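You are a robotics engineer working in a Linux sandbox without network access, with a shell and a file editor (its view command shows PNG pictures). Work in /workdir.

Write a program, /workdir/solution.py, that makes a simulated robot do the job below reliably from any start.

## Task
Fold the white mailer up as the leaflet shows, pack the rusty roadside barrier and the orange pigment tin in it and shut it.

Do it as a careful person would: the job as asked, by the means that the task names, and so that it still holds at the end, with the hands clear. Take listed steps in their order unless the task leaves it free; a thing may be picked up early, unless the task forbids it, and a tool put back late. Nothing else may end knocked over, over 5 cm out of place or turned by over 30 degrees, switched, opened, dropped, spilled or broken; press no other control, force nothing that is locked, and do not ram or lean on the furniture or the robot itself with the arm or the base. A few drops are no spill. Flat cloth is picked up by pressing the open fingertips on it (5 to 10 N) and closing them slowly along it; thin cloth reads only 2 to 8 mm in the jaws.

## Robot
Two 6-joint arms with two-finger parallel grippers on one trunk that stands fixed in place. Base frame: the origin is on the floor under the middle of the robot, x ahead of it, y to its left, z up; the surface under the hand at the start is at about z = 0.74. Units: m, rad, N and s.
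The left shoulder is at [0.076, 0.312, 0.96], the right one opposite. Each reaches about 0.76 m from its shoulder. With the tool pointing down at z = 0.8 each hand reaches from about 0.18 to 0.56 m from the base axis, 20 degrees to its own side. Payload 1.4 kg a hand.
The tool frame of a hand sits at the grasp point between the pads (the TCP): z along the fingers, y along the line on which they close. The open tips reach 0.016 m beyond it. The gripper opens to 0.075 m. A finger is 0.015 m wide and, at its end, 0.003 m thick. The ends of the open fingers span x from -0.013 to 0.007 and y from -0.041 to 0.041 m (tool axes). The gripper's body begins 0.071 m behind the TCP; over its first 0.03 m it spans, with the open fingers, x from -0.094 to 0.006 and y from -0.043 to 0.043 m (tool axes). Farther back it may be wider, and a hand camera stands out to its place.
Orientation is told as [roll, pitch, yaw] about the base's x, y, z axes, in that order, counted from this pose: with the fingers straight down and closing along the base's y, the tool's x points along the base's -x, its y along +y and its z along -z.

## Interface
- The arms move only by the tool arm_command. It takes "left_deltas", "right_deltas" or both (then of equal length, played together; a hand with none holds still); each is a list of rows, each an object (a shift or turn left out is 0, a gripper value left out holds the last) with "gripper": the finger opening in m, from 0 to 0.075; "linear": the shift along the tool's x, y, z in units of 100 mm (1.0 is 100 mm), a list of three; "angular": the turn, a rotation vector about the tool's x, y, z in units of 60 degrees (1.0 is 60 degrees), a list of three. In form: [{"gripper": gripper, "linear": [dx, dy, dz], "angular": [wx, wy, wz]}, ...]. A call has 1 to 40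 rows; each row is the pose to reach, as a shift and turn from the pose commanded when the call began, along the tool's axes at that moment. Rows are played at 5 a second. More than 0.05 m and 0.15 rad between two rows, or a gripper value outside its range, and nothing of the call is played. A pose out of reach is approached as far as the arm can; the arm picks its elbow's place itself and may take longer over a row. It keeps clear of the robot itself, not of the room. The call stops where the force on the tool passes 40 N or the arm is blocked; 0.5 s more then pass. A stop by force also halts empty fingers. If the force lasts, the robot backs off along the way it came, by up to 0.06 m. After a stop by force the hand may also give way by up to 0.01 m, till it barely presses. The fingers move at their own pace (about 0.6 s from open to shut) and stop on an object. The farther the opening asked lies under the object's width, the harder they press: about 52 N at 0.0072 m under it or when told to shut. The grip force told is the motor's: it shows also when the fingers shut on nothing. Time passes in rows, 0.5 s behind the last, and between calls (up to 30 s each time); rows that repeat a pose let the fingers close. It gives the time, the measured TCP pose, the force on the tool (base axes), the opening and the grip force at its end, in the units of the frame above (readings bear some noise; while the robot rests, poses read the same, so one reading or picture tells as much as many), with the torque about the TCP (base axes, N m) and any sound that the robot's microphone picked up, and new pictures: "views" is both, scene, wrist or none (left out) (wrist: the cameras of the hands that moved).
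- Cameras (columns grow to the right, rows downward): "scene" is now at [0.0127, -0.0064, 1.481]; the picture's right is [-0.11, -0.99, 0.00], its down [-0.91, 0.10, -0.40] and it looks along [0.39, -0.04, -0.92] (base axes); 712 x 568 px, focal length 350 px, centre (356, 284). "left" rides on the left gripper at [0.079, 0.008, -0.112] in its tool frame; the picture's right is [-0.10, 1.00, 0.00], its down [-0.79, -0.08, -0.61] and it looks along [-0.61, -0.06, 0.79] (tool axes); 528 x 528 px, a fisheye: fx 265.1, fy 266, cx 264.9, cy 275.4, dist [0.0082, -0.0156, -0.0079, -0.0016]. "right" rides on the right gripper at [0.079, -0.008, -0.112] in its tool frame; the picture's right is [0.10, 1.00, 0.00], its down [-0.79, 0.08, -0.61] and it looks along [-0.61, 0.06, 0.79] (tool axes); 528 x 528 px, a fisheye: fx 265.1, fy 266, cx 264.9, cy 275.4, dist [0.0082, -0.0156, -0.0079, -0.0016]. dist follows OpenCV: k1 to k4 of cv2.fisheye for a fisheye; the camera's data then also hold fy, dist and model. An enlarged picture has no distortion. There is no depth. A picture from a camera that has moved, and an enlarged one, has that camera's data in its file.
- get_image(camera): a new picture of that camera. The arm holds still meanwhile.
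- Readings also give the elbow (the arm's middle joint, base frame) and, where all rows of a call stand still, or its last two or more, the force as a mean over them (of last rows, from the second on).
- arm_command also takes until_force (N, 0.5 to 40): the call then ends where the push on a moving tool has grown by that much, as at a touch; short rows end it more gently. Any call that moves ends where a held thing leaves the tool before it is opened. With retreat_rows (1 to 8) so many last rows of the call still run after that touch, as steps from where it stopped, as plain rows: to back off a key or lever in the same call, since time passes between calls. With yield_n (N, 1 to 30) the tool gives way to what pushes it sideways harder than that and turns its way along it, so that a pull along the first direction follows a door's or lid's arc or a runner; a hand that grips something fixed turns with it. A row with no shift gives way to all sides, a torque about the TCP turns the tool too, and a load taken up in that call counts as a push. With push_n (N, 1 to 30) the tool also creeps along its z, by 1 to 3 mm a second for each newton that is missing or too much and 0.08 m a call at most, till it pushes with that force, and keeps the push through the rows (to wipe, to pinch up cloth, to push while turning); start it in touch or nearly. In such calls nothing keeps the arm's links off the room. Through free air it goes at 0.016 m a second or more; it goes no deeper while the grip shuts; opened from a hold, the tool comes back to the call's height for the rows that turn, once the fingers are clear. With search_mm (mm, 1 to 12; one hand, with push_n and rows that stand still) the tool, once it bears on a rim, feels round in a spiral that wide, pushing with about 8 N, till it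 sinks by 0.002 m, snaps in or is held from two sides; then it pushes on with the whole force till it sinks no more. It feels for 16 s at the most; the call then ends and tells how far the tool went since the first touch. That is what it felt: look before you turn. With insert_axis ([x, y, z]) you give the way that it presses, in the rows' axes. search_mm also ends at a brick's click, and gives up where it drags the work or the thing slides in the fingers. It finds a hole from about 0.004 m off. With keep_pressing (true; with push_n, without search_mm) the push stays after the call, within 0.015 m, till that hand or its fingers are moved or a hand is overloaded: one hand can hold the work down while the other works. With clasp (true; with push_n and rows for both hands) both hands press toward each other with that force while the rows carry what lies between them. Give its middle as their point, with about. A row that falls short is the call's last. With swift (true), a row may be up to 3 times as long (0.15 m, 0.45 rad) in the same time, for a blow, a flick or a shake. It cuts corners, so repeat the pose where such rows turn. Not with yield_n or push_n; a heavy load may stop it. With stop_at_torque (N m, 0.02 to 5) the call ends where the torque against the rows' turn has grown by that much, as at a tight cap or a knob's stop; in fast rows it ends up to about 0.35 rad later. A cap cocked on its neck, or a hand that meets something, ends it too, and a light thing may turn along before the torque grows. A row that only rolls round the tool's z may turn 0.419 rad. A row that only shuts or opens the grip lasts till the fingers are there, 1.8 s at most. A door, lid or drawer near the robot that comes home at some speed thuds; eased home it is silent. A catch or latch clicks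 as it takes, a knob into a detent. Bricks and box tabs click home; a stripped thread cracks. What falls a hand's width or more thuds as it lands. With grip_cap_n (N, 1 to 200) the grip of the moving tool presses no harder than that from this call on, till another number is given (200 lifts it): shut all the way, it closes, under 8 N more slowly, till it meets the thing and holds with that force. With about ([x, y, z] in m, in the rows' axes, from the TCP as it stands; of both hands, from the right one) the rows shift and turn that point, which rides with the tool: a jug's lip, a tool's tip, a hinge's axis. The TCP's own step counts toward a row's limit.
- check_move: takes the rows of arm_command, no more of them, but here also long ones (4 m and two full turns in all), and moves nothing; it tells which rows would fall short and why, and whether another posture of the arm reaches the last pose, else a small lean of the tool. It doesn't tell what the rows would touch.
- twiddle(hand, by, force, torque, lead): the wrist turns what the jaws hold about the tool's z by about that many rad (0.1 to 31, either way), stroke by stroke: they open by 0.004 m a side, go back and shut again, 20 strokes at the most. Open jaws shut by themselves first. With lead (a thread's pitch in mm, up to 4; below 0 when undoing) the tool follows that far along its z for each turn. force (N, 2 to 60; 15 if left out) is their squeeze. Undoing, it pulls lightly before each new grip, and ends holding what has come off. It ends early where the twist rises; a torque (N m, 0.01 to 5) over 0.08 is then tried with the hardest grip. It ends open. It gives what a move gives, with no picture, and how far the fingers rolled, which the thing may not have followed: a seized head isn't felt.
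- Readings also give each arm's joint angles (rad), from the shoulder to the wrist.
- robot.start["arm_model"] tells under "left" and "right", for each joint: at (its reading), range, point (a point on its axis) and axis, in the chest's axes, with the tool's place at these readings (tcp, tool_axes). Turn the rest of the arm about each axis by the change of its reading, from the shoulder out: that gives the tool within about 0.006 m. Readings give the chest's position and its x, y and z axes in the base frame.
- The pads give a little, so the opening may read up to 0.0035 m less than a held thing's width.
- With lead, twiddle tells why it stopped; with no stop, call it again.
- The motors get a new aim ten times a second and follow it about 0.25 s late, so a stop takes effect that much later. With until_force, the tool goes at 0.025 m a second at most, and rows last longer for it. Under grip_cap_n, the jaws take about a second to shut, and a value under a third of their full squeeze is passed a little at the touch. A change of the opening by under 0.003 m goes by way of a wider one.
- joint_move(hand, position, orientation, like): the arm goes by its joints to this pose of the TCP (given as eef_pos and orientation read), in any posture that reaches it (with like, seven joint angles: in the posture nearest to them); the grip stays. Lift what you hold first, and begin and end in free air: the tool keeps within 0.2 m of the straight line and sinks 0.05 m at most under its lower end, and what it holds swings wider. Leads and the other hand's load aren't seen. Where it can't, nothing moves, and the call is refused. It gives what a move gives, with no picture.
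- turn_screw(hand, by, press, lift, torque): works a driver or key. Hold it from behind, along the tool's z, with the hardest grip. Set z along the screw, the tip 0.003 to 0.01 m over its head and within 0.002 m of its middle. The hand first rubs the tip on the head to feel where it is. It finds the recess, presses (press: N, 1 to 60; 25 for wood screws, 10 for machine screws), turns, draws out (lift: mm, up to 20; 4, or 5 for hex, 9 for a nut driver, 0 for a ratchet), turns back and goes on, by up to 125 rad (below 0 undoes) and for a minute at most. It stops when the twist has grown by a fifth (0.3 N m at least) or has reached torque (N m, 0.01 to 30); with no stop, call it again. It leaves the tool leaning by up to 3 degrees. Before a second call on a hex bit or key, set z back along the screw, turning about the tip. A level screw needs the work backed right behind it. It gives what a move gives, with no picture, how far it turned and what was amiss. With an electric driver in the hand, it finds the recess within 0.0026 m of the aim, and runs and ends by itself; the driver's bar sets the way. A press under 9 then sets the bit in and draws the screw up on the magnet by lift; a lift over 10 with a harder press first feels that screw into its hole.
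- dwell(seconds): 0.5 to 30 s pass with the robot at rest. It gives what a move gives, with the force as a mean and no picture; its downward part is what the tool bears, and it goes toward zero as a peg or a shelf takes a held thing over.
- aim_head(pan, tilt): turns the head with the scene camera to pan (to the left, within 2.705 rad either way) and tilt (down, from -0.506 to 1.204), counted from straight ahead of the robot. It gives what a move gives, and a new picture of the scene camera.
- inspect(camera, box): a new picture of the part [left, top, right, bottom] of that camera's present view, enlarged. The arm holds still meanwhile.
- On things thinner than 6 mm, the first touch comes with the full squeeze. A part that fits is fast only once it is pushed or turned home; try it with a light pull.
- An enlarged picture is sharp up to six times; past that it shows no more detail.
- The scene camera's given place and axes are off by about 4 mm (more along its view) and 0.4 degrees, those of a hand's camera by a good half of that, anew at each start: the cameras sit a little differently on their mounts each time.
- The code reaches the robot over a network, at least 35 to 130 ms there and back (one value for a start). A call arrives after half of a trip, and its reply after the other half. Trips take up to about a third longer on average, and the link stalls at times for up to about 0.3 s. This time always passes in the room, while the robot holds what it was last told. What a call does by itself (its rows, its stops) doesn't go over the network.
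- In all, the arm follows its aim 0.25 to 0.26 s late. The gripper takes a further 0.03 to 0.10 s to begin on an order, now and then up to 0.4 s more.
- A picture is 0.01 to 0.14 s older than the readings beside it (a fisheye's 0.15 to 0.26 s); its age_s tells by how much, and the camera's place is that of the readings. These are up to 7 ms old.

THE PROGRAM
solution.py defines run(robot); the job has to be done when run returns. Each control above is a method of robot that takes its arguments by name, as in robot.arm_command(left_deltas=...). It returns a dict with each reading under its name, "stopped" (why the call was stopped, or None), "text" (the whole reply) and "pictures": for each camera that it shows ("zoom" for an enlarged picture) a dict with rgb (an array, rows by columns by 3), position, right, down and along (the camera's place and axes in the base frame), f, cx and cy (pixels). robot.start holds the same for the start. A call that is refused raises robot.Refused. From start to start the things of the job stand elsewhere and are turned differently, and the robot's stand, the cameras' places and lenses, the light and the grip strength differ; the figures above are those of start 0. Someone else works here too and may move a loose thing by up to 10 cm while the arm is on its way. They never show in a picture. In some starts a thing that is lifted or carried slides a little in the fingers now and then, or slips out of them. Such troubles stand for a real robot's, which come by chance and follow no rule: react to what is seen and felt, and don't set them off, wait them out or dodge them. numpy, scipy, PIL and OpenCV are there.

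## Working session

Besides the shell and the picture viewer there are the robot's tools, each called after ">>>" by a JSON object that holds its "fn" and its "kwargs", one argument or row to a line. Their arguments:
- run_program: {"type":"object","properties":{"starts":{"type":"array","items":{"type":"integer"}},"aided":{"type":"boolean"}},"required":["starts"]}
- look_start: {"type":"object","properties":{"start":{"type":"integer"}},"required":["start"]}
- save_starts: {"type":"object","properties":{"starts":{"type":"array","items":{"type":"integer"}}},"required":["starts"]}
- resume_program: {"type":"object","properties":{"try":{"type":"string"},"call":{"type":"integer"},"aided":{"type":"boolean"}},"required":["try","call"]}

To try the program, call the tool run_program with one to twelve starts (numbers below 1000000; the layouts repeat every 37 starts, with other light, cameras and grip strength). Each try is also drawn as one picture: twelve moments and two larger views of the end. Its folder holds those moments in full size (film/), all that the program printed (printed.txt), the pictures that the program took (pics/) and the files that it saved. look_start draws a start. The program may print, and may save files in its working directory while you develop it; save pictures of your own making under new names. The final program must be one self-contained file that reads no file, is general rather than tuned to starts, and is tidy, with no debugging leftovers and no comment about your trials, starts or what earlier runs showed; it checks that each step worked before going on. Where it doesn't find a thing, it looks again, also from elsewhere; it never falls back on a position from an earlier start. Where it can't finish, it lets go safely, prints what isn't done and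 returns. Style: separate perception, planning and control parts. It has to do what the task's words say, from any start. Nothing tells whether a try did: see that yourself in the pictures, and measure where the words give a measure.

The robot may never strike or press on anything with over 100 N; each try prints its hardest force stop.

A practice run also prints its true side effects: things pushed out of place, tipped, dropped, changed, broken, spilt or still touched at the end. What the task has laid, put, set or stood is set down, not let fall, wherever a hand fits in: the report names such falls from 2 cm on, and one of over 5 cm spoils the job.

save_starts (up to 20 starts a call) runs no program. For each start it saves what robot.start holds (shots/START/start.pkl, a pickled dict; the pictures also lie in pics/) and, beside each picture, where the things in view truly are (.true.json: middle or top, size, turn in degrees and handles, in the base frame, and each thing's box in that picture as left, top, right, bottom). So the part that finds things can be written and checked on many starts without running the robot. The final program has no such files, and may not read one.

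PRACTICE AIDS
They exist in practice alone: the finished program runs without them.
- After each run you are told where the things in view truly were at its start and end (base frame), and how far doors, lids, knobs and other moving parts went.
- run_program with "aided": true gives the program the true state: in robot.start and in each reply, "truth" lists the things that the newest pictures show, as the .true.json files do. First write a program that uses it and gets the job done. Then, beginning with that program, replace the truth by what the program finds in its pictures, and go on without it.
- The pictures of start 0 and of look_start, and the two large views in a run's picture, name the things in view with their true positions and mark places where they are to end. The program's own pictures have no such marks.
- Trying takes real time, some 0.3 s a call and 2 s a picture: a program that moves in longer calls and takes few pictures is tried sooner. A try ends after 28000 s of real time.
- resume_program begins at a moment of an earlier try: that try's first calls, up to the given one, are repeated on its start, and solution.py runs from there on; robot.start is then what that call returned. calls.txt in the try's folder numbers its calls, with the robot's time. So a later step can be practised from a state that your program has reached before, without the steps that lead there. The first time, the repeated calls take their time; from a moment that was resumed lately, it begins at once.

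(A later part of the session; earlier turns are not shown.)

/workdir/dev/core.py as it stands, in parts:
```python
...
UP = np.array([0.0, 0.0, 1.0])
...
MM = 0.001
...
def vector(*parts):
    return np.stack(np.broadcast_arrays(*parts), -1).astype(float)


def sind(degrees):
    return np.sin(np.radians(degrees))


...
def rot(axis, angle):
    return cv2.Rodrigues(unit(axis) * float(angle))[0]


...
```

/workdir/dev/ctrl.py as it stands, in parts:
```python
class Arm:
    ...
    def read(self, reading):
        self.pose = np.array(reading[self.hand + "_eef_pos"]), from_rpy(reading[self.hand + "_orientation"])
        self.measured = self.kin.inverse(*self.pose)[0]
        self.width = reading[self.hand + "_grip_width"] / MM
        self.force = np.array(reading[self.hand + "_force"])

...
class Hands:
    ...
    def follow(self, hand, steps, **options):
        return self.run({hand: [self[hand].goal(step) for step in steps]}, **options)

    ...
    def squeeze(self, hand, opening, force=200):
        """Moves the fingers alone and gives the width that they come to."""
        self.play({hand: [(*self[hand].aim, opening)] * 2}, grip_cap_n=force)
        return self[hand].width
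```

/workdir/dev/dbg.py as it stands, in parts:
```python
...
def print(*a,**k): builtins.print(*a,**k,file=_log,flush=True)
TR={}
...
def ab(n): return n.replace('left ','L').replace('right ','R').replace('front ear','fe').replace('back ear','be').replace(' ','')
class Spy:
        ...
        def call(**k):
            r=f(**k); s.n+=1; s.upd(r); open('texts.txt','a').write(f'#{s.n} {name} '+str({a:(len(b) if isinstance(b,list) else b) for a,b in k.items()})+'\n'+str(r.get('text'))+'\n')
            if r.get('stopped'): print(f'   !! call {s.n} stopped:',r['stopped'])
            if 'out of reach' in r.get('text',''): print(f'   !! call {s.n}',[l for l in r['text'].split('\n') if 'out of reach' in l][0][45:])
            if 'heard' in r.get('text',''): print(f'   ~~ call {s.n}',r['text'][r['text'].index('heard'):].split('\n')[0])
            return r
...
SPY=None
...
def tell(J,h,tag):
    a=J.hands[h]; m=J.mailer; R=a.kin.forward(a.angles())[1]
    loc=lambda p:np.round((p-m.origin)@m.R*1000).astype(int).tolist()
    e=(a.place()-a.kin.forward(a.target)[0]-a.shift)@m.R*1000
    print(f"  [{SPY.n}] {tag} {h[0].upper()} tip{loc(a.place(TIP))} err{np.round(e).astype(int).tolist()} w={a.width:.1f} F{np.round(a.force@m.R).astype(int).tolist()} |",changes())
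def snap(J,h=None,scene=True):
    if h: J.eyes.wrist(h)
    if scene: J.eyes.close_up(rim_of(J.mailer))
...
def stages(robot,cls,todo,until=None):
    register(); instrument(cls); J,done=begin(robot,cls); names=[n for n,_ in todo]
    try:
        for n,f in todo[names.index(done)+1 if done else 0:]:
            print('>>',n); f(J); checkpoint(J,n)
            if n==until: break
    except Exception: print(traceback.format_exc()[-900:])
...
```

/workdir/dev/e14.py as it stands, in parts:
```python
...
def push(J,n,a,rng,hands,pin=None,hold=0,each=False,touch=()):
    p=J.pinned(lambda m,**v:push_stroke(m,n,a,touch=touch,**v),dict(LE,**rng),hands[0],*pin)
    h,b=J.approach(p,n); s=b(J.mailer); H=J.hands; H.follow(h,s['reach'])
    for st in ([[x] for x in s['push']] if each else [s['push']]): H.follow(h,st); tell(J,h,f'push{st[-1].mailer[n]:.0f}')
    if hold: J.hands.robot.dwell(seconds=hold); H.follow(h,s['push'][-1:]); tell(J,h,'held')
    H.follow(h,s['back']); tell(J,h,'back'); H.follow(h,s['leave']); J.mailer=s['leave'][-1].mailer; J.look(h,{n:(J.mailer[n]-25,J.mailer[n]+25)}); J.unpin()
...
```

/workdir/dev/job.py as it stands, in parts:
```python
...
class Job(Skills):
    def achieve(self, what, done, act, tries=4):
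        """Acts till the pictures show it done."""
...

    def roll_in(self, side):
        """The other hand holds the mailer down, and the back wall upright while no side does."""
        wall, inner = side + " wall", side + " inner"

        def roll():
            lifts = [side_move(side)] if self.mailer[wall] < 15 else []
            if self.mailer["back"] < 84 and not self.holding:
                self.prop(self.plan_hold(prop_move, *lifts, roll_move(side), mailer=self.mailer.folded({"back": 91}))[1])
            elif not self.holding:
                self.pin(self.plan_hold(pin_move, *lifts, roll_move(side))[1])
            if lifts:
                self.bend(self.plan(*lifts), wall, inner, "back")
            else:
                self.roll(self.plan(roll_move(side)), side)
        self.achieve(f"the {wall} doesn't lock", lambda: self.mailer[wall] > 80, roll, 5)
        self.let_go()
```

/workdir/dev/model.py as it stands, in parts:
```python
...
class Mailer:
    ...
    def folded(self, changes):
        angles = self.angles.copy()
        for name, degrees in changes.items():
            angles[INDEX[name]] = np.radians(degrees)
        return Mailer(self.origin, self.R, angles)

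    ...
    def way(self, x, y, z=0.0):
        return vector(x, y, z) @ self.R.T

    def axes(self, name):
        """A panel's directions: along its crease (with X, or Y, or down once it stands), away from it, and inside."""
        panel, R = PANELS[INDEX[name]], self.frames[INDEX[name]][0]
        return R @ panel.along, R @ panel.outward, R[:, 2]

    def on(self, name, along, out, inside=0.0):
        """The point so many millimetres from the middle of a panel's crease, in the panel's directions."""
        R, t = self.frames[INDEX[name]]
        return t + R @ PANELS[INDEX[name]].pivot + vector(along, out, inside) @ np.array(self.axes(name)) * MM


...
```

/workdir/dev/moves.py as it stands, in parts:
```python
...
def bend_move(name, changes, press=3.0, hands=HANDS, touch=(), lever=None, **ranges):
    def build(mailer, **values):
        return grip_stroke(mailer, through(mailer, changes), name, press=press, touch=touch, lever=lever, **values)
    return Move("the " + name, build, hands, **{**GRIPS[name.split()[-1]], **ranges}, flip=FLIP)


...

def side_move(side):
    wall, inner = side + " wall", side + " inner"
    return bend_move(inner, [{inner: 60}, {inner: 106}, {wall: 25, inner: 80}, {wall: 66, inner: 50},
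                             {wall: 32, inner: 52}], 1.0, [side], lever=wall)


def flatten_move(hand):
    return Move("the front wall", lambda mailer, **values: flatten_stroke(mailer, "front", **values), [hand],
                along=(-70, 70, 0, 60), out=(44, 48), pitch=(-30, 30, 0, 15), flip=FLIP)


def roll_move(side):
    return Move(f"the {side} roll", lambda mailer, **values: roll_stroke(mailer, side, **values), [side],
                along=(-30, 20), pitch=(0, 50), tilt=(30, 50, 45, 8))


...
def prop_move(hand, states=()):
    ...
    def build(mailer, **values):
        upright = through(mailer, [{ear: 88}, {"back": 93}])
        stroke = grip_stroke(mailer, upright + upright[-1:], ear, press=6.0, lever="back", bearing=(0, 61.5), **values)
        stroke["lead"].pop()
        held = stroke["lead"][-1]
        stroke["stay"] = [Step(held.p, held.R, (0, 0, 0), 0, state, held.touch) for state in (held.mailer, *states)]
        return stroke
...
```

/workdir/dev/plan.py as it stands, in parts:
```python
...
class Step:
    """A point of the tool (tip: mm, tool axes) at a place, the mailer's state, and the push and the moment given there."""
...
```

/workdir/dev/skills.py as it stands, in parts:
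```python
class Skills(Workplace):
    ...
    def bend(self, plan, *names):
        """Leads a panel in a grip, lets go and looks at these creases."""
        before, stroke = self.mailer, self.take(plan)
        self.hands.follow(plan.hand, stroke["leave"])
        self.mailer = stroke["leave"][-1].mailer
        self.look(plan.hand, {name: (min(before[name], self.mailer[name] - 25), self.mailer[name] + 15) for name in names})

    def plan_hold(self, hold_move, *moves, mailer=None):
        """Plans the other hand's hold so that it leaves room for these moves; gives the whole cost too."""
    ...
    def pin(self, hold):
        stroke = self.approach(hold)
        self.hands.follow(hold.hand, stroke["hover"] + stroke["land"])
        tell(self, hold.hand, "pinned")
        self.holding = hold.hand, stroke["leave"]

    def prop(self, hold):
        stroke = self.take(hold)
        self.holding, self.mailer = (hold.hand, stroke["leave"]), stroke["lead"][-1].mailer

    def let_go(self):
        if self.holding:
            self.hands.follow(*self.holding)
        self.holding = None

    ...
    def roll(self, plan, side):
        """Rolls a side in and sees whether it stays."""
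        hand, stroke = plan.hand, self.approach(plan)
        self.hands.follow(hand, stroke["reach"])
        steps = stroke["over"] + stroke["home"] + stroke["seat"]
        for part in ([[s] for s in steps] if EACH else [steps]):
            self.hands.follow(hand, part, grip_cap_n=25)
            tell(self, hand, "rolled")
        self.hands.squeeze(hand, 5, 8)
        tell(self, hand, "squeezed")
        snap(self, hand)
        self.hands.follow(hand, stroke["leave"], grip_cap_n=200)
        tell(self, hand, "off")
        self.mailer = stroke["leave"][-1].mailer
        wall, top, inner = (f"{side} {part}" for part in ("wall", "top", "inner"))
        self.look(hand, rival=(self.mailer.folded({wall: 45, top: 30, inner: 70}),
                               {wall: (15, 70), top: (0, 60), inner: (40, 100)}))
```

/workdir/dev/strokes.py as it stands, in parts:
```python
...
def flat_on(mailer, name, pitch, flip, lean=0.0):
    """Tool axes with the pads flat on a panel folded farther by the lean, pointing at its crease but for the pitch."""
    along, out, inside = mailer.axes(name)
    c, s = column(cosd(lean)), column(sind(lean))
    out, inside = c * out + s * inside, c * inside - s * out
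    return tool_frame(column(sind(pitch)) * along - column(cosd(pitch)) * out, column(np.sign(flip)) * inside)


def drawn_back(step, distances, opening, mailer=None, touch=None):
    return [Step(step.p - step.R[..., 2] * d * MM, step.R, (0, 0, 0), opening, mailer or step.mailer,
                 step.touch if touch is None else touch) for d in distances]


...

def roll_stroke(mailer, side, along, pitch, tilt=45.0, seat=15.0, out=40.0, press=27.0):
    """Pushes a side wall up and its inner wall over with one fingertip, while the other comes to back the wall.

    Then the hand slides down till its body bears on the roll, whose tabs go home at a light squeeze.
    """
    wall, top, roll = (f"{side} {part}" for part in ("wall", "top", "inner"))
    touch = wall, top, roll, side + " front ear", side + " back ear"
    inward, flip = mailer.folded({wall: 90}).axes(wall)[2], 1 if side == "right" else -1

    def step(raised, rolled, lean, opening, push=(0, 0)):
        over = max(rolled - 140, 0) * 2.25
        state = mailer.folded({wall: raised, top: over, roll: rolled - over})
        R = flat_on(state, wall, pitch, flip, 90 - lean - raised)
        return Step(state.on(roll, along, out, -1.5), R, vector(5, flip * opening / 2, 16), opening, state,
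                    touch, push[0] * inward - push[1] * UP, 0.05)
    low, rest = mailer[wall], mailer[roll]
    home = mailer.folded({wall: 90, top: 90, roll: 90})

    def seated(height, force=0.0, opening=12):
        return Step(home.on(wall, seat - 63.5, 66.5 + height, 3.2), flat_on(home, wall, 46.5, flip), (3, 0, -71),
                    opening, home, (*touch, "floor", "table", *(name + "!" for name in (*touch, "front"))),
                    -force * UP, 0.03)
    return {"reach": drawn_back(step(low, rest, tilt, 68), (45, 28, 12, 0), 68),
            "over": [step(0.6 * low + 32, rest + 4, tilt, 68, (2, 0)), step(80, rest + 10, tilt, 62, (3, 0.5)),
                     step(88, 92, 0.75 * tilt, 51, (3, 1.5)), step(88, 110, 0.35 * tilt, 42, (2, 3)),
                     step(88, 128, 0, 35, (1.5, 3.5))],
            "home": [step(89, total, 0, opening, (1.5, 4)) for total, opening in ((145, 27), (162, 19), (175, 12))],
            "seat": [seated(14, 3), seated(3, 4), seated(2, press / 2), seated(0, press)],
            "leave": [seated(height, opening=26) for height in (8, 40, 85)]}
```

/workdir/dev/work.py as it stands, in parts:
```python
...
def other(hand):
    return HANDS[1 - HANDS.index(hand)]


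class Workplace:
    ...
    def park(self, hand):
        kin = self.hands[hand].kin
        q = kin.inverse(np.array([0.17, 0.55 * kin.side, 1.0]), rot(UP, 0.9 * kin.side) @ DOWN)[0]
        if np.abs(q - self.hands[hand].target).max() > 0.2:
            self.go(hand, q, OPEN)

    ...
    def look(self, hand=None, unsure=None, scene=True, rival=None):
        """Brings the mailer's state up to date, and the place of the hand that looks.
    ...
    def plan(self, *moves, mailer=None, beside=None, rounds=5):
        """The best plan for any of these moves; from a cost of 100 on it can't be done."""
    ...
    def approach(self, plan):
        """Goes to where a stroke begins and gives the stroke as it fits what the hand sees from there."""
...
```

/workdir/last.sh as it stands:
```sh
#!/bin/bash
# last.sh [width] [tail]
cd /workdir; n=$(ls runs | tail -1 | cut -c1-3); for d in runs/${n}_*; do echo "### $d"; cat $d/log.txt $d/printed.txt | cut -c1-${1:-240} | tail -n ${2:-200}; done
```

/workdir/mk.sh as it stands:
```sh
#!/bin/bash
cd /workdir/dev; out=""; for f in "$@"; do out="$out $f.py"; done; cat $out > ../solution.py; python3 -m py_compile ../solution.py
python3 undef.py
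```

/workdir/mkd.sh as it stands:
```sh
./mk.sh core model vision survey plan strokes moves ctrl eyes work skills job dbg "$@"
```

View /workdir/runs/043_start2/film.png

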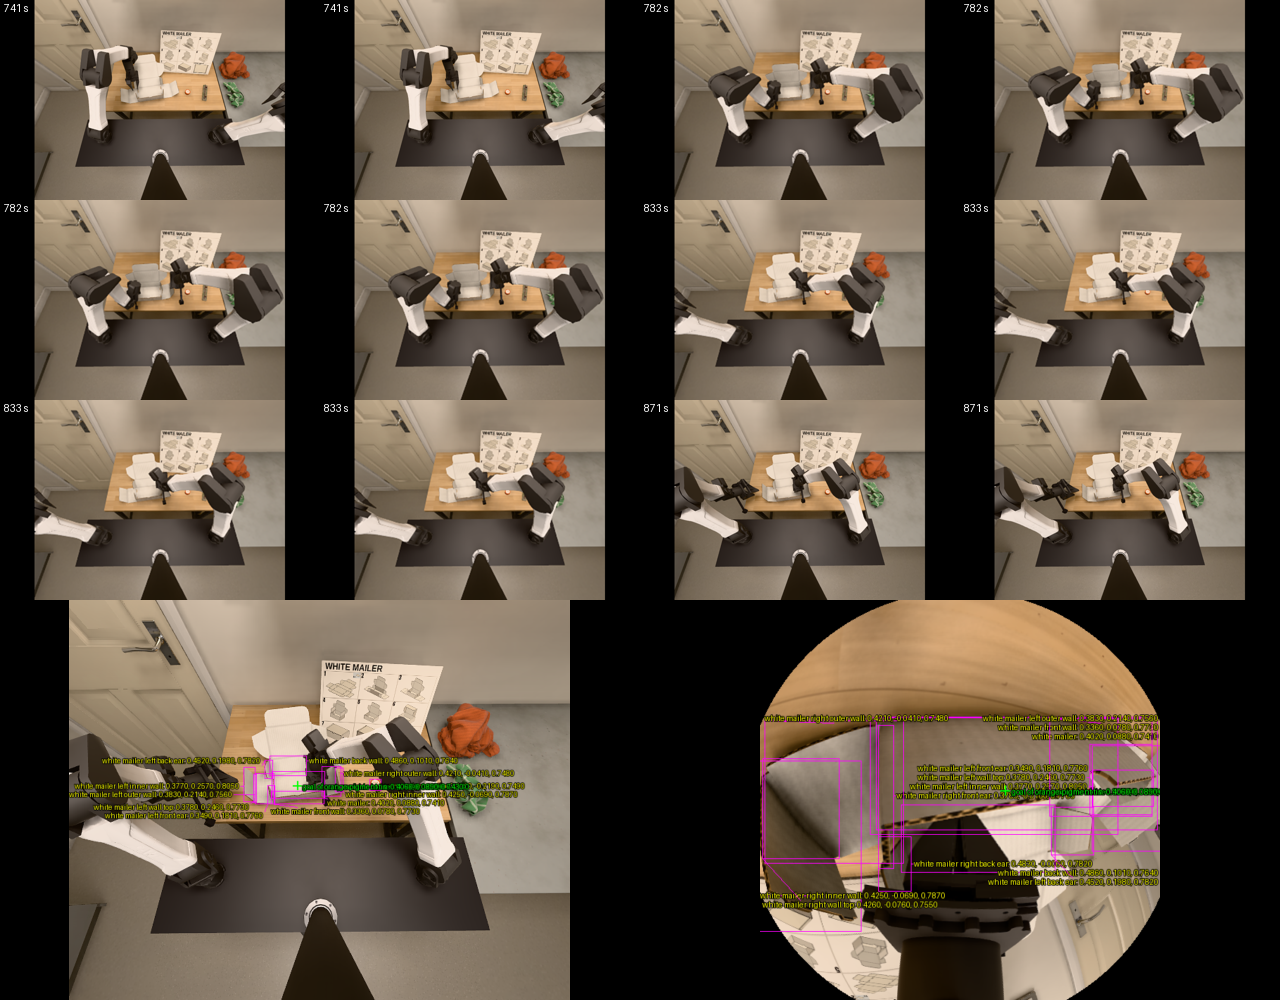

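```bash
cd /workdir
cat > /tmp/ed.py <<'E'
def sub(f,a,b):
    s=open('/workdir/dev/'+f).read(); assert s.count(a)==1,(f,a,s.count(a)); open('/workdir/dev/'+f,'w').write(s.replace(a,b))
def cut(f,a,b,new):
    """replace from a up to (not including) b; b None = end"""
    s=open('/workdir/dev/'+f).read(); i=s.index(a); j=len(s) if b is None else s.index(b,i+1); open('/workdir/dev/'+f,'w').write(s[:i]+new+s[j:])
def add(f,new):
    open('/workdir/dev/'+f,'a').write(new)
E
cp /tmp/ed.py dev/ed.py
cat > /tmp/p.py <<'E'
from ed import *
cut('strokes.py','def roll_stroke',None,'''def roll_stroke(mailer, side, along, pitch, tilt, seat=15.0, out=42.0, press=27.0):
    """Pushes an inner wall over with one fingertip, and its side wall up with the other.

    Then the hand slides down till its body bears on the roll, whose tabs go home at a light squeeze.
    """
    wall, top, roll = (f"{side} {part}" for part in ("wall", "top", "inner"))
    touch = wall, top, roll, side + " front ear", side + " back ear"
    flip = 1 if side == "right" else -1
    low, rest = mailer[wall], mailer[roll]

    def step(raised, rolled, lean, play=0.0, push=(0, 0)):
        over = max(rolled - 140, 0) * 2.25
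        state = mailer.folded({wall: raised, top: over, roll: rolled - over})
        opening = out * sind(max(rolled, 105)) + 3 + 6.8 * sind(over) + play
        return Step(state.on(roll, along, out, -1.5), flat_on(state, wall, pitch, flip, 90 - lean - raised),
                    vector(5, flip * opening / 2, 16), opening, state, touch,
                    push[0] * state.axes(wall)[2] - push[1] * state.axes(wall)[1], 0.05)
    home = mailer.folded({wall: 90, top: 90, roll: 90})

    def seated(height, force=0.0, opening=12):
        return Step(home.on(wall, seat - 63.5, 66.5 + height, 3.2), flat_on(home, wall, 46.5, flip), (3, 0, -71),
                    opening, home, (*touch, "floor", "table", *(name + "!" for name in (*touch, "front"))),
                    -force * UP, 0.03)
    first = step(low, rest, tilt, 18)
    return {"reach": drawn_back(first, (45, 28, 12, 0), first.opening),
            "over": [step(low + 4, (2 * rest + 108) / 3, tilt, 18, (0.5, 0.5)),
                     step(low + 5, (rest + 216) / 3, tilt, 18, (0.3, 1.2)), step(low + 4, 108, tilt, 16, (0, 1.8)),
                     step(low + 8, 108, tilt, 0, (1, 1.8))],
            "up": [step(raised, 106, np.minimum(tilt, 94 - raised), 0, (2.5, 1.8)) for raised in (low / 2 + 46, 80, 88)]
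            + [step(88, 128, 0, 0, (2, 3.5))],
            "home": [step(89, total, 0, 0, (1.5, 4)) for total in (145, 162, 175)],
            "seat": [seated(14, 3), seated(3, 4), seated(2, press / 2), seated(0, press)],
            "leave": [seated(height, opening=26) for height in (8, 40, 85)]}
''')
cut('moves.py','def side_move','def flatten_move','''def side_move(side):
    wall, inner = side + " wall", side + " inner"
    return bend_move(inner, [{inner: 55}, {wall: 25, inner: 65}, {wall: 60, inner: 58}, {wall: 84, inner: 44},
                             {wall: 44, inner: 46}], 1.0, [side], (side + " back ear", side + " front ear"), wall)


''')
sub('moves.py','tilt=(30, 50, 45, 8)','tilt=(46, 60, 56, 6)')
sub('moves.py','{"back": 93}','{"back": 90}')
sub('skills.py','stroke["over"] + stroke["home"]','stroke["over"] + stroke["up"] + stroke["home"]')
sub('skills.py','''{wall: 45, top: 30, inner: 70}),
                               {wall: (15, 70), top: (0, 60), inner: (40, 100)}))''','''{wall: 40, top: 15, inner: 75}),
                               {wall: (0, 70), inner: (35, 115), top: (0, 50)}))''')
cut('job.py','    def roll_in',None,'''    def lift_side(self, side):
        wall, inner = side + " wall", side + " inner"

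        def lift():
            if not self.holding:
                self.pin(self.plan_hold(pin_move, side_move(side))[1])
            self.bend(self.plan(side_move(side)), wall, inner)
        self.achieve(f"the {wall} doesn't come up", lambda: self.mailer[wall] > 27, lift)
        self.let_go()

    def roll_in(self, side):
        """The other hand holds the mailer down, and the back wall upright while no side does."""
        wall, first = side + " wall", self.mailer[other(side) + " wall"] < 80

        def roll():
            if self.mailer[wall] <= 27:
                self.let_go()
                self.lift_side(side)
            if not self.holding and first:
                self.prop(self.plan_hold(prop_move, roll_move(side), mailer=self.mailer.folded({"back": 89}))[1])
            elif not self.holding:
                self.pin(self.plan_hold(pin_move, roll_move(side))[1])
            self.roll(self.plan(roll_move(side)), side)
        self.achieve(f"the {wall} doesn't lock", lambda: self.mailer[wall] > 80, roll, 4)
        self.let_go()
''')
E
PYTHONPATH=dev python3 /tmp/p.py
cat > dev/e21.py <<'E'
EACH=True; RECOVER=False
def hold(J):
    J.prop(J.plan_hold(prop_move, roll_move('right'), mailer=J.mailer.folded({"back": 89}))[1])
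def roll1(J):
    J.roll(J.plan(roll_move('right')),'right'); assert J.hands.clicks
def run(robot):
    stages(robot,Job,[('lfe',0),('rlift',lambda J:J.lift_side('right')),('hold',hold),('rroll',lambda J:(roll1(J),J.let_go())),('llift',lambda J:J.lift_side('left')),('lroll',lambda J:J.roll_in('left')),('end',lambda J:(J.park('left'),J.park('right'),J.look()))])
E
./mkd.sh e21; cat dev/fake.py; WHY=10 timeout 300 python3 dev/fake.py $(cat resume.txt) 2>&1 | cut -c1-200 | grep -v "led\|rolled" | tail -30
```

```text
"""dry run: fake.py checkpoint  (perfect arms, looks change nothing)"""
import sys,os,time; os.chdir('/tmp'); cp=sys.argv[1]
src=open('/workdir/solution.py').read().replace("open('/workdir/resume.txt').read().strip()",repr(cp)).replace("_log=open('log.txt','w')","_log=sys.stdout").replace("import builtins, pickle","import sys, builtins, pickle")
exec(src); exec(open('/workdir/dev/why.py').read())
def play(s,rows,**o):
    SPY.n+=1
    for h,poses in rows.items():
        a=s[h]; *a.aim,a.opening=poses[-1]; a.adrift=False; a.width=max(a.opening,3) if a.opening!=40 else 68
        a.measured=a.target-a.offsets-a.kin.sag(a.target)+a.kin.FLEX*a.torque; a.pose=a.kin.forward(a.measured)[:2]; SPY.t+=0.2*len(poses)+0.6
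    return True
Hands.play=play
def instrument(cls):
    cls.look=lambda s,*a,**k:None; cp0=globals()["checkpoint"]; globals()["checkpoint"]=lambda J,n:(cp0(J,n),print(est_line(J.mailer)))
    ch=Planner.choose
    def choose2(s,hand,build,ranges,*a,**k):
        t=time.time(); c,v=ch(s,hand,build,ranges,*a,**k)
        if not getattr(s,'quiet',0):
            print(f"  plan {hand[0].upper()} {c:.1f}",' '.join(f'{k}={x:.0f}' for k,x in v.items()),f'{time.time()-t:.1f}s')
            if c>float(os.environ.get('WHY',1e9)): print(why(s,hand,build(**v),*a[:1]))
        return c,v
    Planner.choose=choose2
tell=lambda *a:None; snap=tell
class R: start={'time':1}; Refused=Exception; dwell=lambda **k:{}
run(R)
>> rlift
  plan R 0.4 along=-11 out=29 pitch=25 flip=0 0.9s
  plan L 6.1 x=57 y=38 lean_x=-28 lean_y=27 roll=88 2.1s
  plan R 0.5 along=-11 out=28 pitch=27 flip=0 1.6s
== rlift call 327 t=33 real=5
front=87 back=35 Lfe=80 Lbe=75 Linner=48 Rfe=81 Rbe=74 Rwall=44 Rinner=46 @401,74,-81
>> hold
  plan R 0.0 along=20 pitch=41 tilt=56 0.9s
  plan L 0.6 along=-0 out=26 pitch=40 flip=-1 2.5s
== hold call 333 t=52 real=8
front=87 back=90 Lfe=80 Lbe=88 Linner=48 Rfe=81 Rbe=74 Rwall=44 Rinner=46 @401,74,-81
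>> rroll
  plan R 0.0 along=5 pitch=50 tilt=56 1.3s
Traceback (most recent call last):
  File "<string>", line 1898, in stages
  File "<string>", line 1918, in <lambda>
  File "<string>", line 1916, in roll1
AssertionError
```

>>> {"fn": "resume_program", "kwargs": {
  "try": "040_start2",
  "call": 316,
  "aided": true
}}

```text
start 2: the program ran to its end; ended at 844 s after 50 calls; force stops 0; side effects: order box left back ear is still touched; picture: runs/044_start2/film.png
truly, at the start (base frame, m): white mailer middle [0.426, 0.18, 0.741], turned -42.0 degrees; rusty roadside barrier middle [0.4, -0.359, 0.752], turned 166.0 degrees; white mailer inside top [0.429, 0.183, 0.743], turned -42.0 degrees; orange pigment tin middle [0.401, -0.219, 0.749], turned 87.0 degrees; white mailer right front ear middle [0.454, 0.03, 0.741], turned to -0.0 degrees (shut 90.0, open 0.0); white mailer left inner wall middle [0.277, 0.317, 0.741], turned to 0.0 degrees (shut 90.0, open 0.0); white mailer left wall top middle [0.303, 0.293, 0.741], turned to 0.0 degrees (shut 90.0, open 0.0); white mailer left back ear middle [0.398, 0.331, 0.741], turned to 0.0 degrees (shut 90.0, open 0.0); white mailer left outer wall middle [0.329, 0.269, 0.741], turned to 0.0 degrees (shut 90.0, open 0.0); mailer leaflet middle [0.687, -0.216, 0.873], turned -95.0 degrees; white mailer front wall middle [0.363, 0.111, 0.741], turned to 0.0 degrees (shut 90.0, open 0.0); white mailer left lid wing middle [0.47, 0.394, 0.741], turned to 0.0 degrees (shut 90.0, open 0.0); white mailer right inner wall middle [0.576, 0.044, 0.741], turned to 0.0 degrees (shut 90.0, open 0.0); white mailer right wall top middle [0.549, 0.068, 0.741], turned to 0.0 degrees (shut 90.0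, open 0.0); white mailer right outer wall middle [0.523, 0.092, 0.741], turned to 0.0 degrees (shut 90.0, open 0.0); white mailer left front ear middle [0.273, 0.194, 0.741], turned to -0.0 degrees (shut 90.0, open 0.0)
truly, at the end (base frame, m): white mailer middle [0.405, 0.076, 0.743], turned -80.0 degrees; rusty roadside barrier middle [0.4, -0.359, 0.752], turned 166.0 degrees; white mailer inside top [0.409, 0.077, 0.745], turned -80.0 degrees; orange pigment tin middle [0.406, -0.216, 0.749], turned 87.0 degrees; white mailer left back ear middle [0.421, 0.177, 0.775], turned to 87.4 degrees (shut 90.0, open 0.0); white mailer right inner wall middle [0.422, -0.03, 0.811], turned to 72.2 degrees (shut 90.0, open 0.0); white mailer left front ear middle [0.349, 0.168, 0.776], turned to 80.2 degrees (shut 90.0, open 0.0); white mailer left outer wall middle [0.381, 0.205, 0.743], turned to 0.8 degrees (shut 90.0, open 0.0); white mailer right lid wing middle [0.484, -0.022, 0.871], turned to 0.3 degrees (shut 90.0, open 0.0); white mailer right wall top middle [0.428, -0.06, 0.798], turned to 39.1 degrees (shut 90.0, open 0.0); white mailer right back ear middle [0.455, -0.012, 0.776], turned to 86.7 degrees (shut 90.0, open 0.0); white mailer right front ear middle [0.384, -0.027, 0.777], turned to 81.9 degrees (shut 90.0, open 0.0); white mailer right outer wall middle [0.425, -0.04, 0.769], turned to 51.4 degrees (shut 90.0, open 0.0); white mailer left lid wing middle [0.444, 0.197, 0.869], turned to 0.5 degrees (shut 90.0, open 0.0); white mailer left wall top middle [0.375, 0.241, 0.743], turned to 1.0 degrees (shut 90.0, open 0.0); white mailer left inner wall middle [0.37, 0.266, 0.766], turned to 43.7 degrees (shut 90.0, open 0.0)
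truly, parts that move: white mailer right front ear turns from 90 (shut) to 0 (open) degrees: -0 at the start, -0 to 90 on the way, 81.9 at the end; white mailer left inner wall turns from 90 (shut) to 0 (open) degrees: 0 at the start, 0 to 43.9 on the way, 43.7 at the end; white mailer left wall top turns from 90 (shut) to 0 (open) degrees: 0 at the start, 0 to 1.1 on the way, 1 at the end; white mailer left back ear turns from 90 (shut) to 0 (open) degrees: 0 at the start, 0 to 88 on the way, 87.4 at the end; white mailer left outer wall turns from 90 (shut) to 0 (open) degrees: 0 at the start, 0 to 0.8 on the way, 0.8 at the end; white mailer front wall turns from 90 (shut) to 0 (open) degrees: 0 at the start, 0 to 87.4 on the way, 83.4 at the end; white mailer left lid wing turns from 90 (shut) to 0 (open) degrees: 0 at the start, 0 to 0.5 on the way, 0.5 at the end; white mailer right inner wall turns from 90 (shut) to 0 (open) degrees: 0 at the start, 0 to 133.3 on the way, 72.2 at the end
```

```bash
cd /workdir; ./last.sh 180 100
```

```text
### runs/044_start2
>> rlift
  plan(2) the floor L 6.1 x=57 y=38 lean_x=-28 lean_y=27 roll=88
  [319] look 568/647 front=87 back=35 Lfe=80 Lbe=75 Linner=47 Rfe=80 Rbe=74 Rinner=46 @401,74,-81 | true: Ltop=1 400,77,-81
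  [320] pinned L tip[-54, 39, 6] err[-2, 1, 1] w=0.0 F[-1, -4, 21] | front=87 back=36 Lfe=80 Lbe=76 Linner=44 Rfe=81 Rbe=75 Rinner=42 @400,77,-81
  plan(1) the right inner R 0.5 along=-21 out=34 pitch=24 flip=1
  [323] look 566/631 front=87 back=34 Lfe=80 Lbe=75 Linner=48 Rfe=81 Rbe=74 Rinner=45 @400,74,-81 | true: Linner=44 Rtop=1 400,77,-81
  [325] gripped R tip[196, -19, 33] err[5, 2, 4] w=2.2 F[2, 1, 0] | Rinner=51 @400,77,-81
  [326] led R tip[169, -19, 66] err[4, 2, 1] w=2.2 F[3, -2, -1] | Rwall=18 Rtop=6 Rinner=62 @400,77,-81
  [327] led R tip[126, -19, 97] err[5, 2, 3] w=2.2 F[9, -8, 0] | front=85 Rfe=83 Rwall=51 Rinner=59 @400,77,-81
  [328] led R tip[93, -19, 107] err[6, 2, 6] w=2.2 F[8, -5, 2] | Rfe=87 Rwall=74 Rtop=4 Rinner=48 @400,77,-81
  [329] led R tip[160, -18, 87] err[7, 3, 2] w=2.2 F[-4, 8, -1] | Rfe=81 Rwall=36 @400,77,-81
  [332] look 546/593 front=83 back=35 Lfe=79 Lbe=75 Linner=48 Rfe=79 Rbe=75 Rwall=33 Rinner=48 @400,73,-81 | true: Ltop=1 Rtop=1 Rinner=44 400,77,-81
== rlift call 333 t=780 real=70
>> hold
  plan(2) the left back ear L 0.6 along=-2 out=28 pitch=41 flip=-1
  [337] look 599/665 front=83 back=35 Lfe=80 Lbe=75 Linner=48 Rfe=79 Rbe=75 Rwall=33 Rinner=48 @401,74,-81 | true: Ltop=1 Linner=44 400,77,-81
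  [339] gripped L tip[-96, 78, 47] err[0, 3, 3] w=1.9 F[-2, -3, 1] | Lbe=88 Rwall=34 Rtop=1 Rinner=44 @401,78,-80
  [340] led L tip[-96, 45, 46] err[0, 2, 3] w=1.9 F[1, 6, 8] | back=76 @400,79,-80
  [341] led L tip[-96, 34, 41] err[0, 1, 4] w=2.2 F[0, 2, 10] | back=90 Rbe=81 @400,79,-80
== hold call 341 t=804 real=107
>> rroll
  plan(1) the right roll R 0.0 along=5 pitch=50 tilt=56
  [344] look 380/546 front=84 back=89 Lfe=80 Lbe=88 Linner=49 Rfe=79 Rbe=80 Rwall=20 Rinner=48 @401,75,-81 | true: Linner=44 Rtop=1 Rinner=44 400,79,-80
  [346] rolled R tip[190, 11, 49] err[6, 3, 1] w=62.1 F[2, 0, -3] | Rwall=23 Rtop=4 Rinner=62 @400,79,-80
  [347] rolled R tip[174, 13, 49] err[5, 5, 2] w=62.1 F[2, -3, 0] | Rbe=84 Rwall=26 Rtop=7 Rinner=75 @400,79,-80
  [348] rolled R tip[161, 11, 42] err[4, 3, 2] w=59.1 F[2, -1, 2] | Rfe=82 Rbe=87 Rwall=56 Rtop=3 Rinner=49 @400,79,-80
  [349] rolled R tip[149, 10, 54] err[2, 2, 5] w=42.9 F[2, 1, -6] | Rwall=62 Rinner=46 @400,79,-80
  [350] rolled R tip[111, 16, 80] err[-7, 8, 15] w=42.9 F[1, 1, 0] | Rfe=87 Rbe=89 Rwall=79 Rinner=58 @400,79,-80
  [351] rolled R tip[82, 14, 77] err[-8, 6, 10] w=42.9 F[1, 0, -1] | Rfe=90 Rwall=90 Rtop=8 Rinner=78 @400,79,-80
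  [352] rolled R tip[80, 15, 73] err[-2, 7, 7] w=42.9 F[3, -3, 4] | Rinner=87 @400,79,-80
  [353] rolled R tip[82, 15, 57] err[-2, 7, 4] w=36.7 F[3, -2, 4] | Rtop=10 Rinner=114 @400,79,-80
  [354] rolled R tip[86, 13, 47] err[-1, 5, 3] w=27.5 F[-1, 1, 5] | Rinner=133 @400,79,-80
  [355] rolled R tip[88, 13, 45] err[-1, 5, 10] w=22.1 F[1, -2, 11] | Rtop=20 @400,79,-80
  [356] rolled R tip[92, 14, 43] err[-1, 6, 13] w=17.8 F[2, -2, 10] | Rtop=31 Rinner=129 @400,79,-80
   !! call 357 stopped: stopped in row 3 (right hand): the held thing left the tool; the commanded pose is now the measured one
  [357] rolled R tip[97, 23, 36] err[0, 0, 0] w=11.9 F[0, 0, -2] | Rtop=53 Rinner=121 @406,78,-79 z2 tilt1
   !! call 358 stopped: stopped in row 1 (right hand): the held thing left the tool; the commanded pose is now the measured one
  [358] rolled R tip[97, 23, 36] err[0, 0, 0] w=12.2 F[1, 1, 0] |  @406,78,-79 z2 tilt1
  [359] rolled R tip[95, 20, 22] err[-1, 4, 10] w=11.9 F[2, -2, 20] | Lbe=86 Rtop=63 Rinner=114 @404,78,-79
  [360] rolled R tip[98, 17, 14] err[3, 0, 4] w=11.9 F[2, -2, 28] | Rtop=69 Rinner=108 @404,78,-79
  [361] squeezed R tip[98, 16, 14] err[3, 0, 4] w=8.9 F[2, -4, 28] | Rtop=74 Rinner=106 @404,78,-79
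  [364] off R tip[93, 17, 97] err[-2, 1, 2] w=25.9 F[0, 1, -1] | Rfe=82 Rbe=87 Rwall=51 Rtop=39 Rinner=72 @405,76,-80 z2 tilt1
  [366] look 171/239 front=82 back=89 Lfe=80 Lbe=89 Linner=48 Rfe=79 Rbe=80 Rwall=90 Rtop=90 Rinner=90 @407,74,-80 | true: Ltop=1 Linner=44 Rbe=87 Rwall=51 Rtop=39 Rinner=72 405,76
  [366] look 195/279 front=83 back=89 Lfe=80 Lbe=89 Linner=48 Rfe=79 Rbe=80 Rwall=49 Rtop=15 Rinner=98 @407,73,-80 | true: Ltop=1 Linner=44 Rbe=87 Rtop=39 Rinner=72 405,76,-80 z2 t
Traceback (most recent call last):
  File "solution.py", line 1898, in stages
    print('>>',n); f(J); checkpoint(J,n)
                   ~^^^
  File "solution.py", line 1918, in <lambda>
    stages(robot,Job,[('lfe',0),('rlift',lambda J:J.lift_side('right')),('hold',hold),('rroll',lambda J:(roll1(J),J.let_go())),('llift',lambda J:J.lift_side('left')),('lroll',lambd
                                                                                                         ~~~~~^^^
  File "solution.py", line 1916, in roll1
    J.roll(J.plan(roll_move('right')),'right'); assert J.hands.clicks
                                                       ^^^^^^^^^^^^^^
AssertionError
```

```bash
cd /workdir
head -12 runs/036_start2/log.txt | cut -c1-170; cat > dev/e22.py <<'E'
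EACH=True; RECOVER=False
def fine(J,h,tag):
    tell(J,h,tag); print('      ',' '.join(f"{ab(k)}={TR[k]:.1f}{'' if SPY.fresh[k]==SPY.n else '?'}" for k in ('front','back','right wall','right top','right inner','right front ear','right back ear')),f"sum={TR['right top']+TR['right inner']:.1f}")
def seat(J):
    plan=J.plan(roll_move('right')); st=J.approach(plan); h='right'; H=J.hands
    H.follow(h,st['reach'])
    for s in st['over']+st['up']+st['home'][:2]:
        H.follow(h,[s],grip_cap_n=25); tell(J,h,'rolled')
    H.squeeze(h,26,25)
    for s in st['seat'][:2]: s.opening=26
    H.follow(h,st['seat'][:2]); fine(J,h,'seat26')
    J.st=st
def press(J):
    st=J.st; h='right'; H=J.hands
    snap(J,h)
    H.squeeze(h,12,25); fine(J,h,'12')
    for s in st['seat'][2:]: H.follow(h,[s]); fine(J,h,'press')
    snap(J,h)
    for o,c in ((5,8),(5,15),(5,30),(13,30),(5,8),(14,30)):
        H.squeeze(h,o,c); fine(J,h,f'o{o} cap{c}')
        if H.clicks: return
    s=st['seat'][-1]; place=s.p+s.R@s.tip; m=s.mailer
    for ang,o,f in ((-3,14,27),(-6,14,27),(-6,9,27),(0,14,27),(4,14,27),(0,12,33),(0,5,33)):
        R=rot(m.way(0,1),np.radians(ang))@s.R
        H.follow(h,[Step(place,R,s.tip/MM,o,m,s.touch,-f*UP,0.03)],grip_cap_n=10); fine(J,h,f'roll{ang} o{o} f{f}')
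        if H.clicks: return
def off(J):
    H=J.hands; H.squeeze('right',26); H.follow('right',J.st['leave']); fine(J,'right','off'); snap(J,'right')
def run(robot):
    stages(robot,Job,[('hold',0),('seat',seat),('press',press),('off',off)])
E
./mkd.sh e22; echo /workdir/runs/044_start2/cp_hold.pkl > resume.txt
```

```text
>> press
  [229] loose L tip[-92, -25, 34] err[3, -2, 7] w=13.0 F[0, -1, 1] | front=88 Lfe=90 Lwall=90 Ltop=45 Linner=127 Rfe=-34 @394,144,-77
  [230] leaned L tip[-92, -25, 32] err[1, 6, 6] w=12.7 F[-2, -5, 5] | front=88 Lfe=90 Lwall=90 Ltop=49 Linner=125 Rfe=-34 @394,144,-77
  [231] dz8 f0 L tip[-91, -28, 26] err[1, 4, 9] w=12.4 F[1, 2, 6] | front=88 Lfe=90 Lwall=90 Ltop=50 Linner=124 Rfe=-34 @394,144,-77
  [232] dz13 f0 L tip[-91, -30, 22] err[1, 2, 9] w=12.4 F[0, 1, 5] | front=88 Lfe=90 Lwall=90 Ltop=51 Linner=124 Rfe=-34 @394,144,-77
  [233] dz15 f8 L tip[-92, -32, 16] err[1, 0, 5] w=12.4 F[-2, -2, 12] | front=88 Lfe=90 Lwall=90 Ltop=52 Linner=123 Rfe=-34 @394,144,-77
  [234] dz16 f16 L tip[-91, -32, 16] err[1, 0, 6] w=12.4 F[0, 4, 19] | front=88 Lfe=90 Lwall=90 Ltop=54 Linner=122 Rfe=-34 @394,144,-77
  [235] dz17 f22 L tip[-93, -35, 14] err[0, -3, 5] w=12.7 F[0, 2, 24] | front=88 Lfe=90 Lwall=90 Ltop=67 Linner=110 Rfe=-34 @394,144,-77
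  [236] dz18 f27 L tip[-94, -37, 11] err[-1, -5, 3] w=12.4 F[-2, 1, 29] | front=88 Lfe=90 Lwall=90 Ltop=70 Linner=107 Rfe=-34 @394,144,-77
  [237] open6 cap8 L tip[-95, -36, 10] err[-2, -4, 2] w=9.5 F[0, 0, 29] | front=88 Lfe=90 Lwall=90 Ltop=88 Linner=93 Rfe=-34 @394,144,-77
  [238] open6 cap15 L tip[-95, -35, 11] err[-2, -3, 3] w=9.2 F[0, 4, 29] | front=88 Lfe=90 Lwall=90 Ltop=88 Linner=93 Rfe=-34 @394,144,-77
  [239] open0 cap30 L tip[-95, -35, 10] err[-3, -3, 2] w=8.9 F[1, 3, 29] | front=88 Lfe=90 Lwall=90 Ltop=88 Linner=93 Rfe=-34 @394,144,-77
```

>>> {"fn": "resume_program", "kwargs": {
  "try": "044_start2",
  "call": 341,
  "aided": true
}}

```text
start 2: the program ran to its end; ended at 853 s after 31 calls; force stops 0; side effects: order box left back ear is still touched; picture: runs/045_start2/film.png
truly, at the start (base frame, m): white mailer middle [0.426, 0.18, 0.741], turned -42.0 degrees; rusty roadside barrier middle [0.4, -0.359, 0.752], turned 166.0 degrees; white mailer inside top [0.429, 0.183, 0.743], turned -42.0 degrees; orange pigment tin middle [0.401, -0.219, 0.749], turned 87.0 degrees; white mailer right front ear middle [0.454, 0.03, 0.741], turned to -0.0 degrees (shut 90.0, open 0.0); white mailer left inner wall middle [0.277, 0.317, 0.741], turned to 0.0 degrees (shut 90.0, open 0.0); white mailer left wall top middle [0.303, 0.293, 0.741], turned to 0.0 degrees (shut 90.0, open 0.0); white mailer left back ear middle [0.398, 0.331, 0.741], turned to 0.0 degrees (shut 90.0, open 0.0); white mailer left outer wall middle [0.329, 0.269, 0.741], turned to 0.0 degrees (shut 90.0, open 0.0); mailer leaflet middle [0.687, -0.216, 0.873], turned -95.0 degrees; white mailer front wall middle [0.363, 0.111, 0.741], turned to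 0.0 degrees (shut 90.0, open 0.0); white mailer left lid wing middle [0.47, 0.394, 0.741], turned to 0.0 degrees (shut 90.0, open 0.0); white mailer right inner wall middle [0.576, 0.044, 0.741], turned to 0.0 degrees (shut 90.0, open 0.0); white mailer right wall top middle [0.549, 0.068, 0.741], turned to 0.0 degrees (shut 90.0, open 0.0); white mailer right outer wall middle [0.523, 0.092, 0.741], turned to 0.0 degrees (shut 90.0, open 0.0); white mailer left front ear middle [0.273, 0.194, 0.741], turned to -0.0 degrees (shut 90.0, open 0.0)
truly, at the end (base frame, m): white mailer middle [0.403, 0.079, 0.742], turned -79.0 degrees; rusty roadside barrier middle [0.4, -0.359, 0.752], turned 166.0 degrees; white mailer inside top [0.407, 0.08, 0.743], turned -79.0 degrees; orange pigment tin middle [0.401, -0.219, 0.749], turned 87.0 degrees; white mailer left back ear middle [0.418, 0.18, 0.773], turned to 86.9 degrees (shut 90.0, open 0.0); white mailer right wall top middle [0.422, -0.015, 0.807], turned to 88.7 degrees (shut 90.0, open 0.0); white mailer left front ear middle [0.348, 0.17, 0.776], turned to 80.1 degrees (shut 90.0, open 0.0); white mailer left outer wall middle [0.379, 0.208, 0.742], turned to 0.1 degrees (shut 90.0, open 0.0); white mailer right inner wall middle [0.421, -0.011, 0.775], turned to 90.7 degrees (shut 90.0, open 0.0); white mailer right outer wall middle [0.422, -0.018, 0.774], turned to 89.6 degrees (shut 90.0, open 0.0); white mailer right lid wing middle [0.485, -0.019, 0.867], turned to 0.3 degrees (shut 90.0, open 0.0); white mailer right front ear middle [0.385, -0.021, 0.775], turned to 89.5 degrees (shut 90.0, open 0.0); white mailer right back ear middle [0.455, -0.008, 0.773], turned to 89.5 degrees (shut 90.0, open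 0.0); white mailer left lid wing middle [0.443, 0.199, 0.868], turned to 0.5 degrees (shut 90.0, open 0.0); white mailer left wall top middle [0.372, 0.243, 0.743], turned to 1.0 degrees (shut 90.0, open 0.0); white mailer left inner wall middle [0.367, 0.268, 0.765], turned to 43.7 degrees (shut 90.0, open 0.0)
truly, parts that move: white mailer right front ear turns from 90 (shut) to 0 (open) degrees: -0 at the start, -0 to 90.4 on the way, 89.5 at the end; white mailer left inner wall turns from 90 (shut) to 0 (open) degrees: 0 at the start, 0 to 43.9 on the way, 43.7 at the end; white mailer left wall top turns from 90 (shut) to 0 (open) degrees: 0 at the start, 0 to 1.1 on the way, 1 at the end; white mailer left back ear turns from 90 (shut) to 0 (open) degrees: 0 at the start, 0 to 88.4 on the way, 86.9 at the end; white mailer left outer wall turns from 90 (shut) to 0 (open) degrees: 0 at the start, 0 to 0.1 on the way, 0.1 at the end; white mailer front wall turns from 90 (shut) to 0 (open) degrees: 0 at the start, 0 to 87.4 on the way, 83.4 at the end; white mailer left lid wing turns from 90 (shut) to 0 (open) degrees: 0 at the start, 0 to 0.5 on the way, 0.5 at the end; white mailer right inner wall turns from 90 (shut) to 0 (open) degrees: 0 at the start, 0 to 131.2 on the way, 90.7 at the end
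```

```bash
cd /workdir; ./last.sh 180 100
```

```text
### runs/045_start2
>> seat
  plan(1) the right roll R 0.0 along=5 pitch=50 tilt=56
  [344] look 375/537 front=84 back=89 Lfe=80 Lbe=88 Linner=48 Rfe=79 Rbe=81 Rwall=20 Rtop=-4 Rinner=47 @401,76,-81 | true: Ltop=1 Linner=44 Rtop=1 Rinner=44 400,79,-80
  [346] rolled R tip[190, 11, 49] err[6, 3, 1] w=62.1 F[2, 0, -2] | front=83 back=90 Lfe=80 Lbe=87 Linner=44 Rfe=81 Rbe=83 Rwall=23 Rtop=4 Rinner=62 @400,79,-80
  [347] rolled R tip[173, 13, 49] err[5, 5, 2] w=62.1 F[2, -3, 5] | Rwall=27 Rtop=7 Rinner=75 @400,79,-80
  [348] rolled R tip[161, 11, 40] err[5, 3, 0] w=59.1 F[2, -1, 3] | Rfe=82 Rbe=87 Rwall=56 Rtop=3 Rinner=49 @400,79,-80
  [349] rolled R tip[150, 6, 49] err[2, -1, 0] w=42.7 F[-1, -2, -5] | Rfe=84 Rwall=64 Rinner=45 @400,79,-80
  [350] rolled R tip[111, 14, 79] err[-6, 6, 14] w=42.9 F[2, 1, -1] | Rfe=88 Rbe=89 Rwall=85 Rinner=49 @400,79,-80
  [351] rolled R tip[82, 15, 77] err[-8, 7, 10] w=42.9 F[1, 4, -3] | Rwall=90 Rtop=8 Rinner=78 @400,79,-80
  [352] rolled R tip[80, 15, 73] err[-2, 7, 7] w=42.9 F[6, -4, 3] | Rinner=87 @400,79,-80
  [353] rolled R tip[82, 12, 53] err[-2, 4, 0] w=36.2 F[1, 2, 6] | Rinner=122 @400,79,-80
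  [354] rolled R tip[88, 11, 45] err[2, 3, 2] w=21.6 F[3, -2, 6] | Rtop=22 Rinner=131 @400,80,-80
   !! call 355 stopped: stopped in row 1 (right hand): the held thing left the tool; the commanded pose is now the measured one
  [355] rolled R tip[89, 11, 38] err[0, 0, 0] w=24.0 F[-1, 0, 1] | Rtop=32 Rinner=126 @403,79,-81 z2 tilt1
  [357] seat26 R tip[90, 17, 24] err[-5, 1, 12] w=26.5 F[1, -5, 12] | Rtop=33 @402,79,-80
       front=83.4? back=90.3 Rwall=90.4 Rtop=33.4 Rinner=126.0 Rfe=89.9 Rbe=90.0 sum=159.4
== seat call 357 t=830 real=147
>> press
   !! call 360 stopped: stopped in row 2 (right hand): the held thing left the tool; the commanded pose is now the measured one
  [360] 12 R tip[95, 18, 25] err[0, 0, 0] w=11.9 F[-1, 1, -1] | Rtop=54 Rinner=122 @403,80,-80
       front=83.4? back=90.3 Rwall=90.4 Rtop=54.0 Rinner=121.9 Rfe=90.0 Rbe=90.0 sum=175.9
  [361] press R tip[94, 19, 22] err[-1, 3, 10] w=11.3 F[1, -4, 23] | Rtop=62 Rinner=115 @403,80,-80
       front=83.4? back=90.4 Rwall=90.1 Rtop=62.1 Rinner=115.2 Rfe=89.7 Rbe=89.7 sum=177.3
  [362] press R tip[97, 15, 13] err[1, -1, 4] w=11.3 F[2, -5, 31] | Rtop=69 Rinner=109 @403,80,-79
       front=83.4? back=90.4 Rwall=90.0 Rtop=69.4 Rinner=108.6 Rfe=89.6 Rbe=89.6 sum=178.0
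  [365] o5 cap8 R tip[97, 15, 13] err[1, -1, 4] w=10.0 F[2, -6, 31] | Rfe=90 @403,80,-79
       front=83.4? back=90.4 Rwall=90.4 Rtop=68.7 Rinner=109.9 Rfe=90.4 Rbe=90.0 sum=178.6
  [366] o5 cap15 R tip[97, 15, 13] err[2, -1, 4] w=9.2 F[2, -5, 30] | Rtop=72 @403,81,-79
       front=83.4? back=90.4 Rwall=90.2 Rtop=71.8 Rinner=108.3 Rfe=89.7 Rbe=89.7 sum=180.1
  [367] o5 cap30 R tip[97, 15, 13] err[2, -1, 4] w=8.9 F[2, -5, 30] |  @403,81,-79
       front=83.4? back=90.4 Rwall=90.2 Rtop=72.1 Rinner=108.0 Rfe=89.8 Rbe=89.8 sum=180.1
   ~~ call 368 heard: click, click
  [368] o13 cap30 R tip[96, 15, 12] err[0, -1, 2] w=12.7 F[1, -3, 28] | Rtop=87 Rinner=93 @403,81,-79
       front=83.4? back=90.4 Rwall=90.2 Rtop=86.6 Rinner=93.4 Rfe=90.4 Rbe=89.7 sum=180.0
== press call 368 t=843 real=182
>> off
  [370] off R tip[95, 16, 92] err[0, 0, -3] w=25.9 F[0, -1, -2] | Rtop=89 Rinner=91 @403,79,-79
       front=83.4? back=90.3? Rwall=89.6 Rtop=88.7 Rinner=90.7 Rfe=89.5 Rbe=89.5 sum=179.4
== off call 372 t=852 real=203
```

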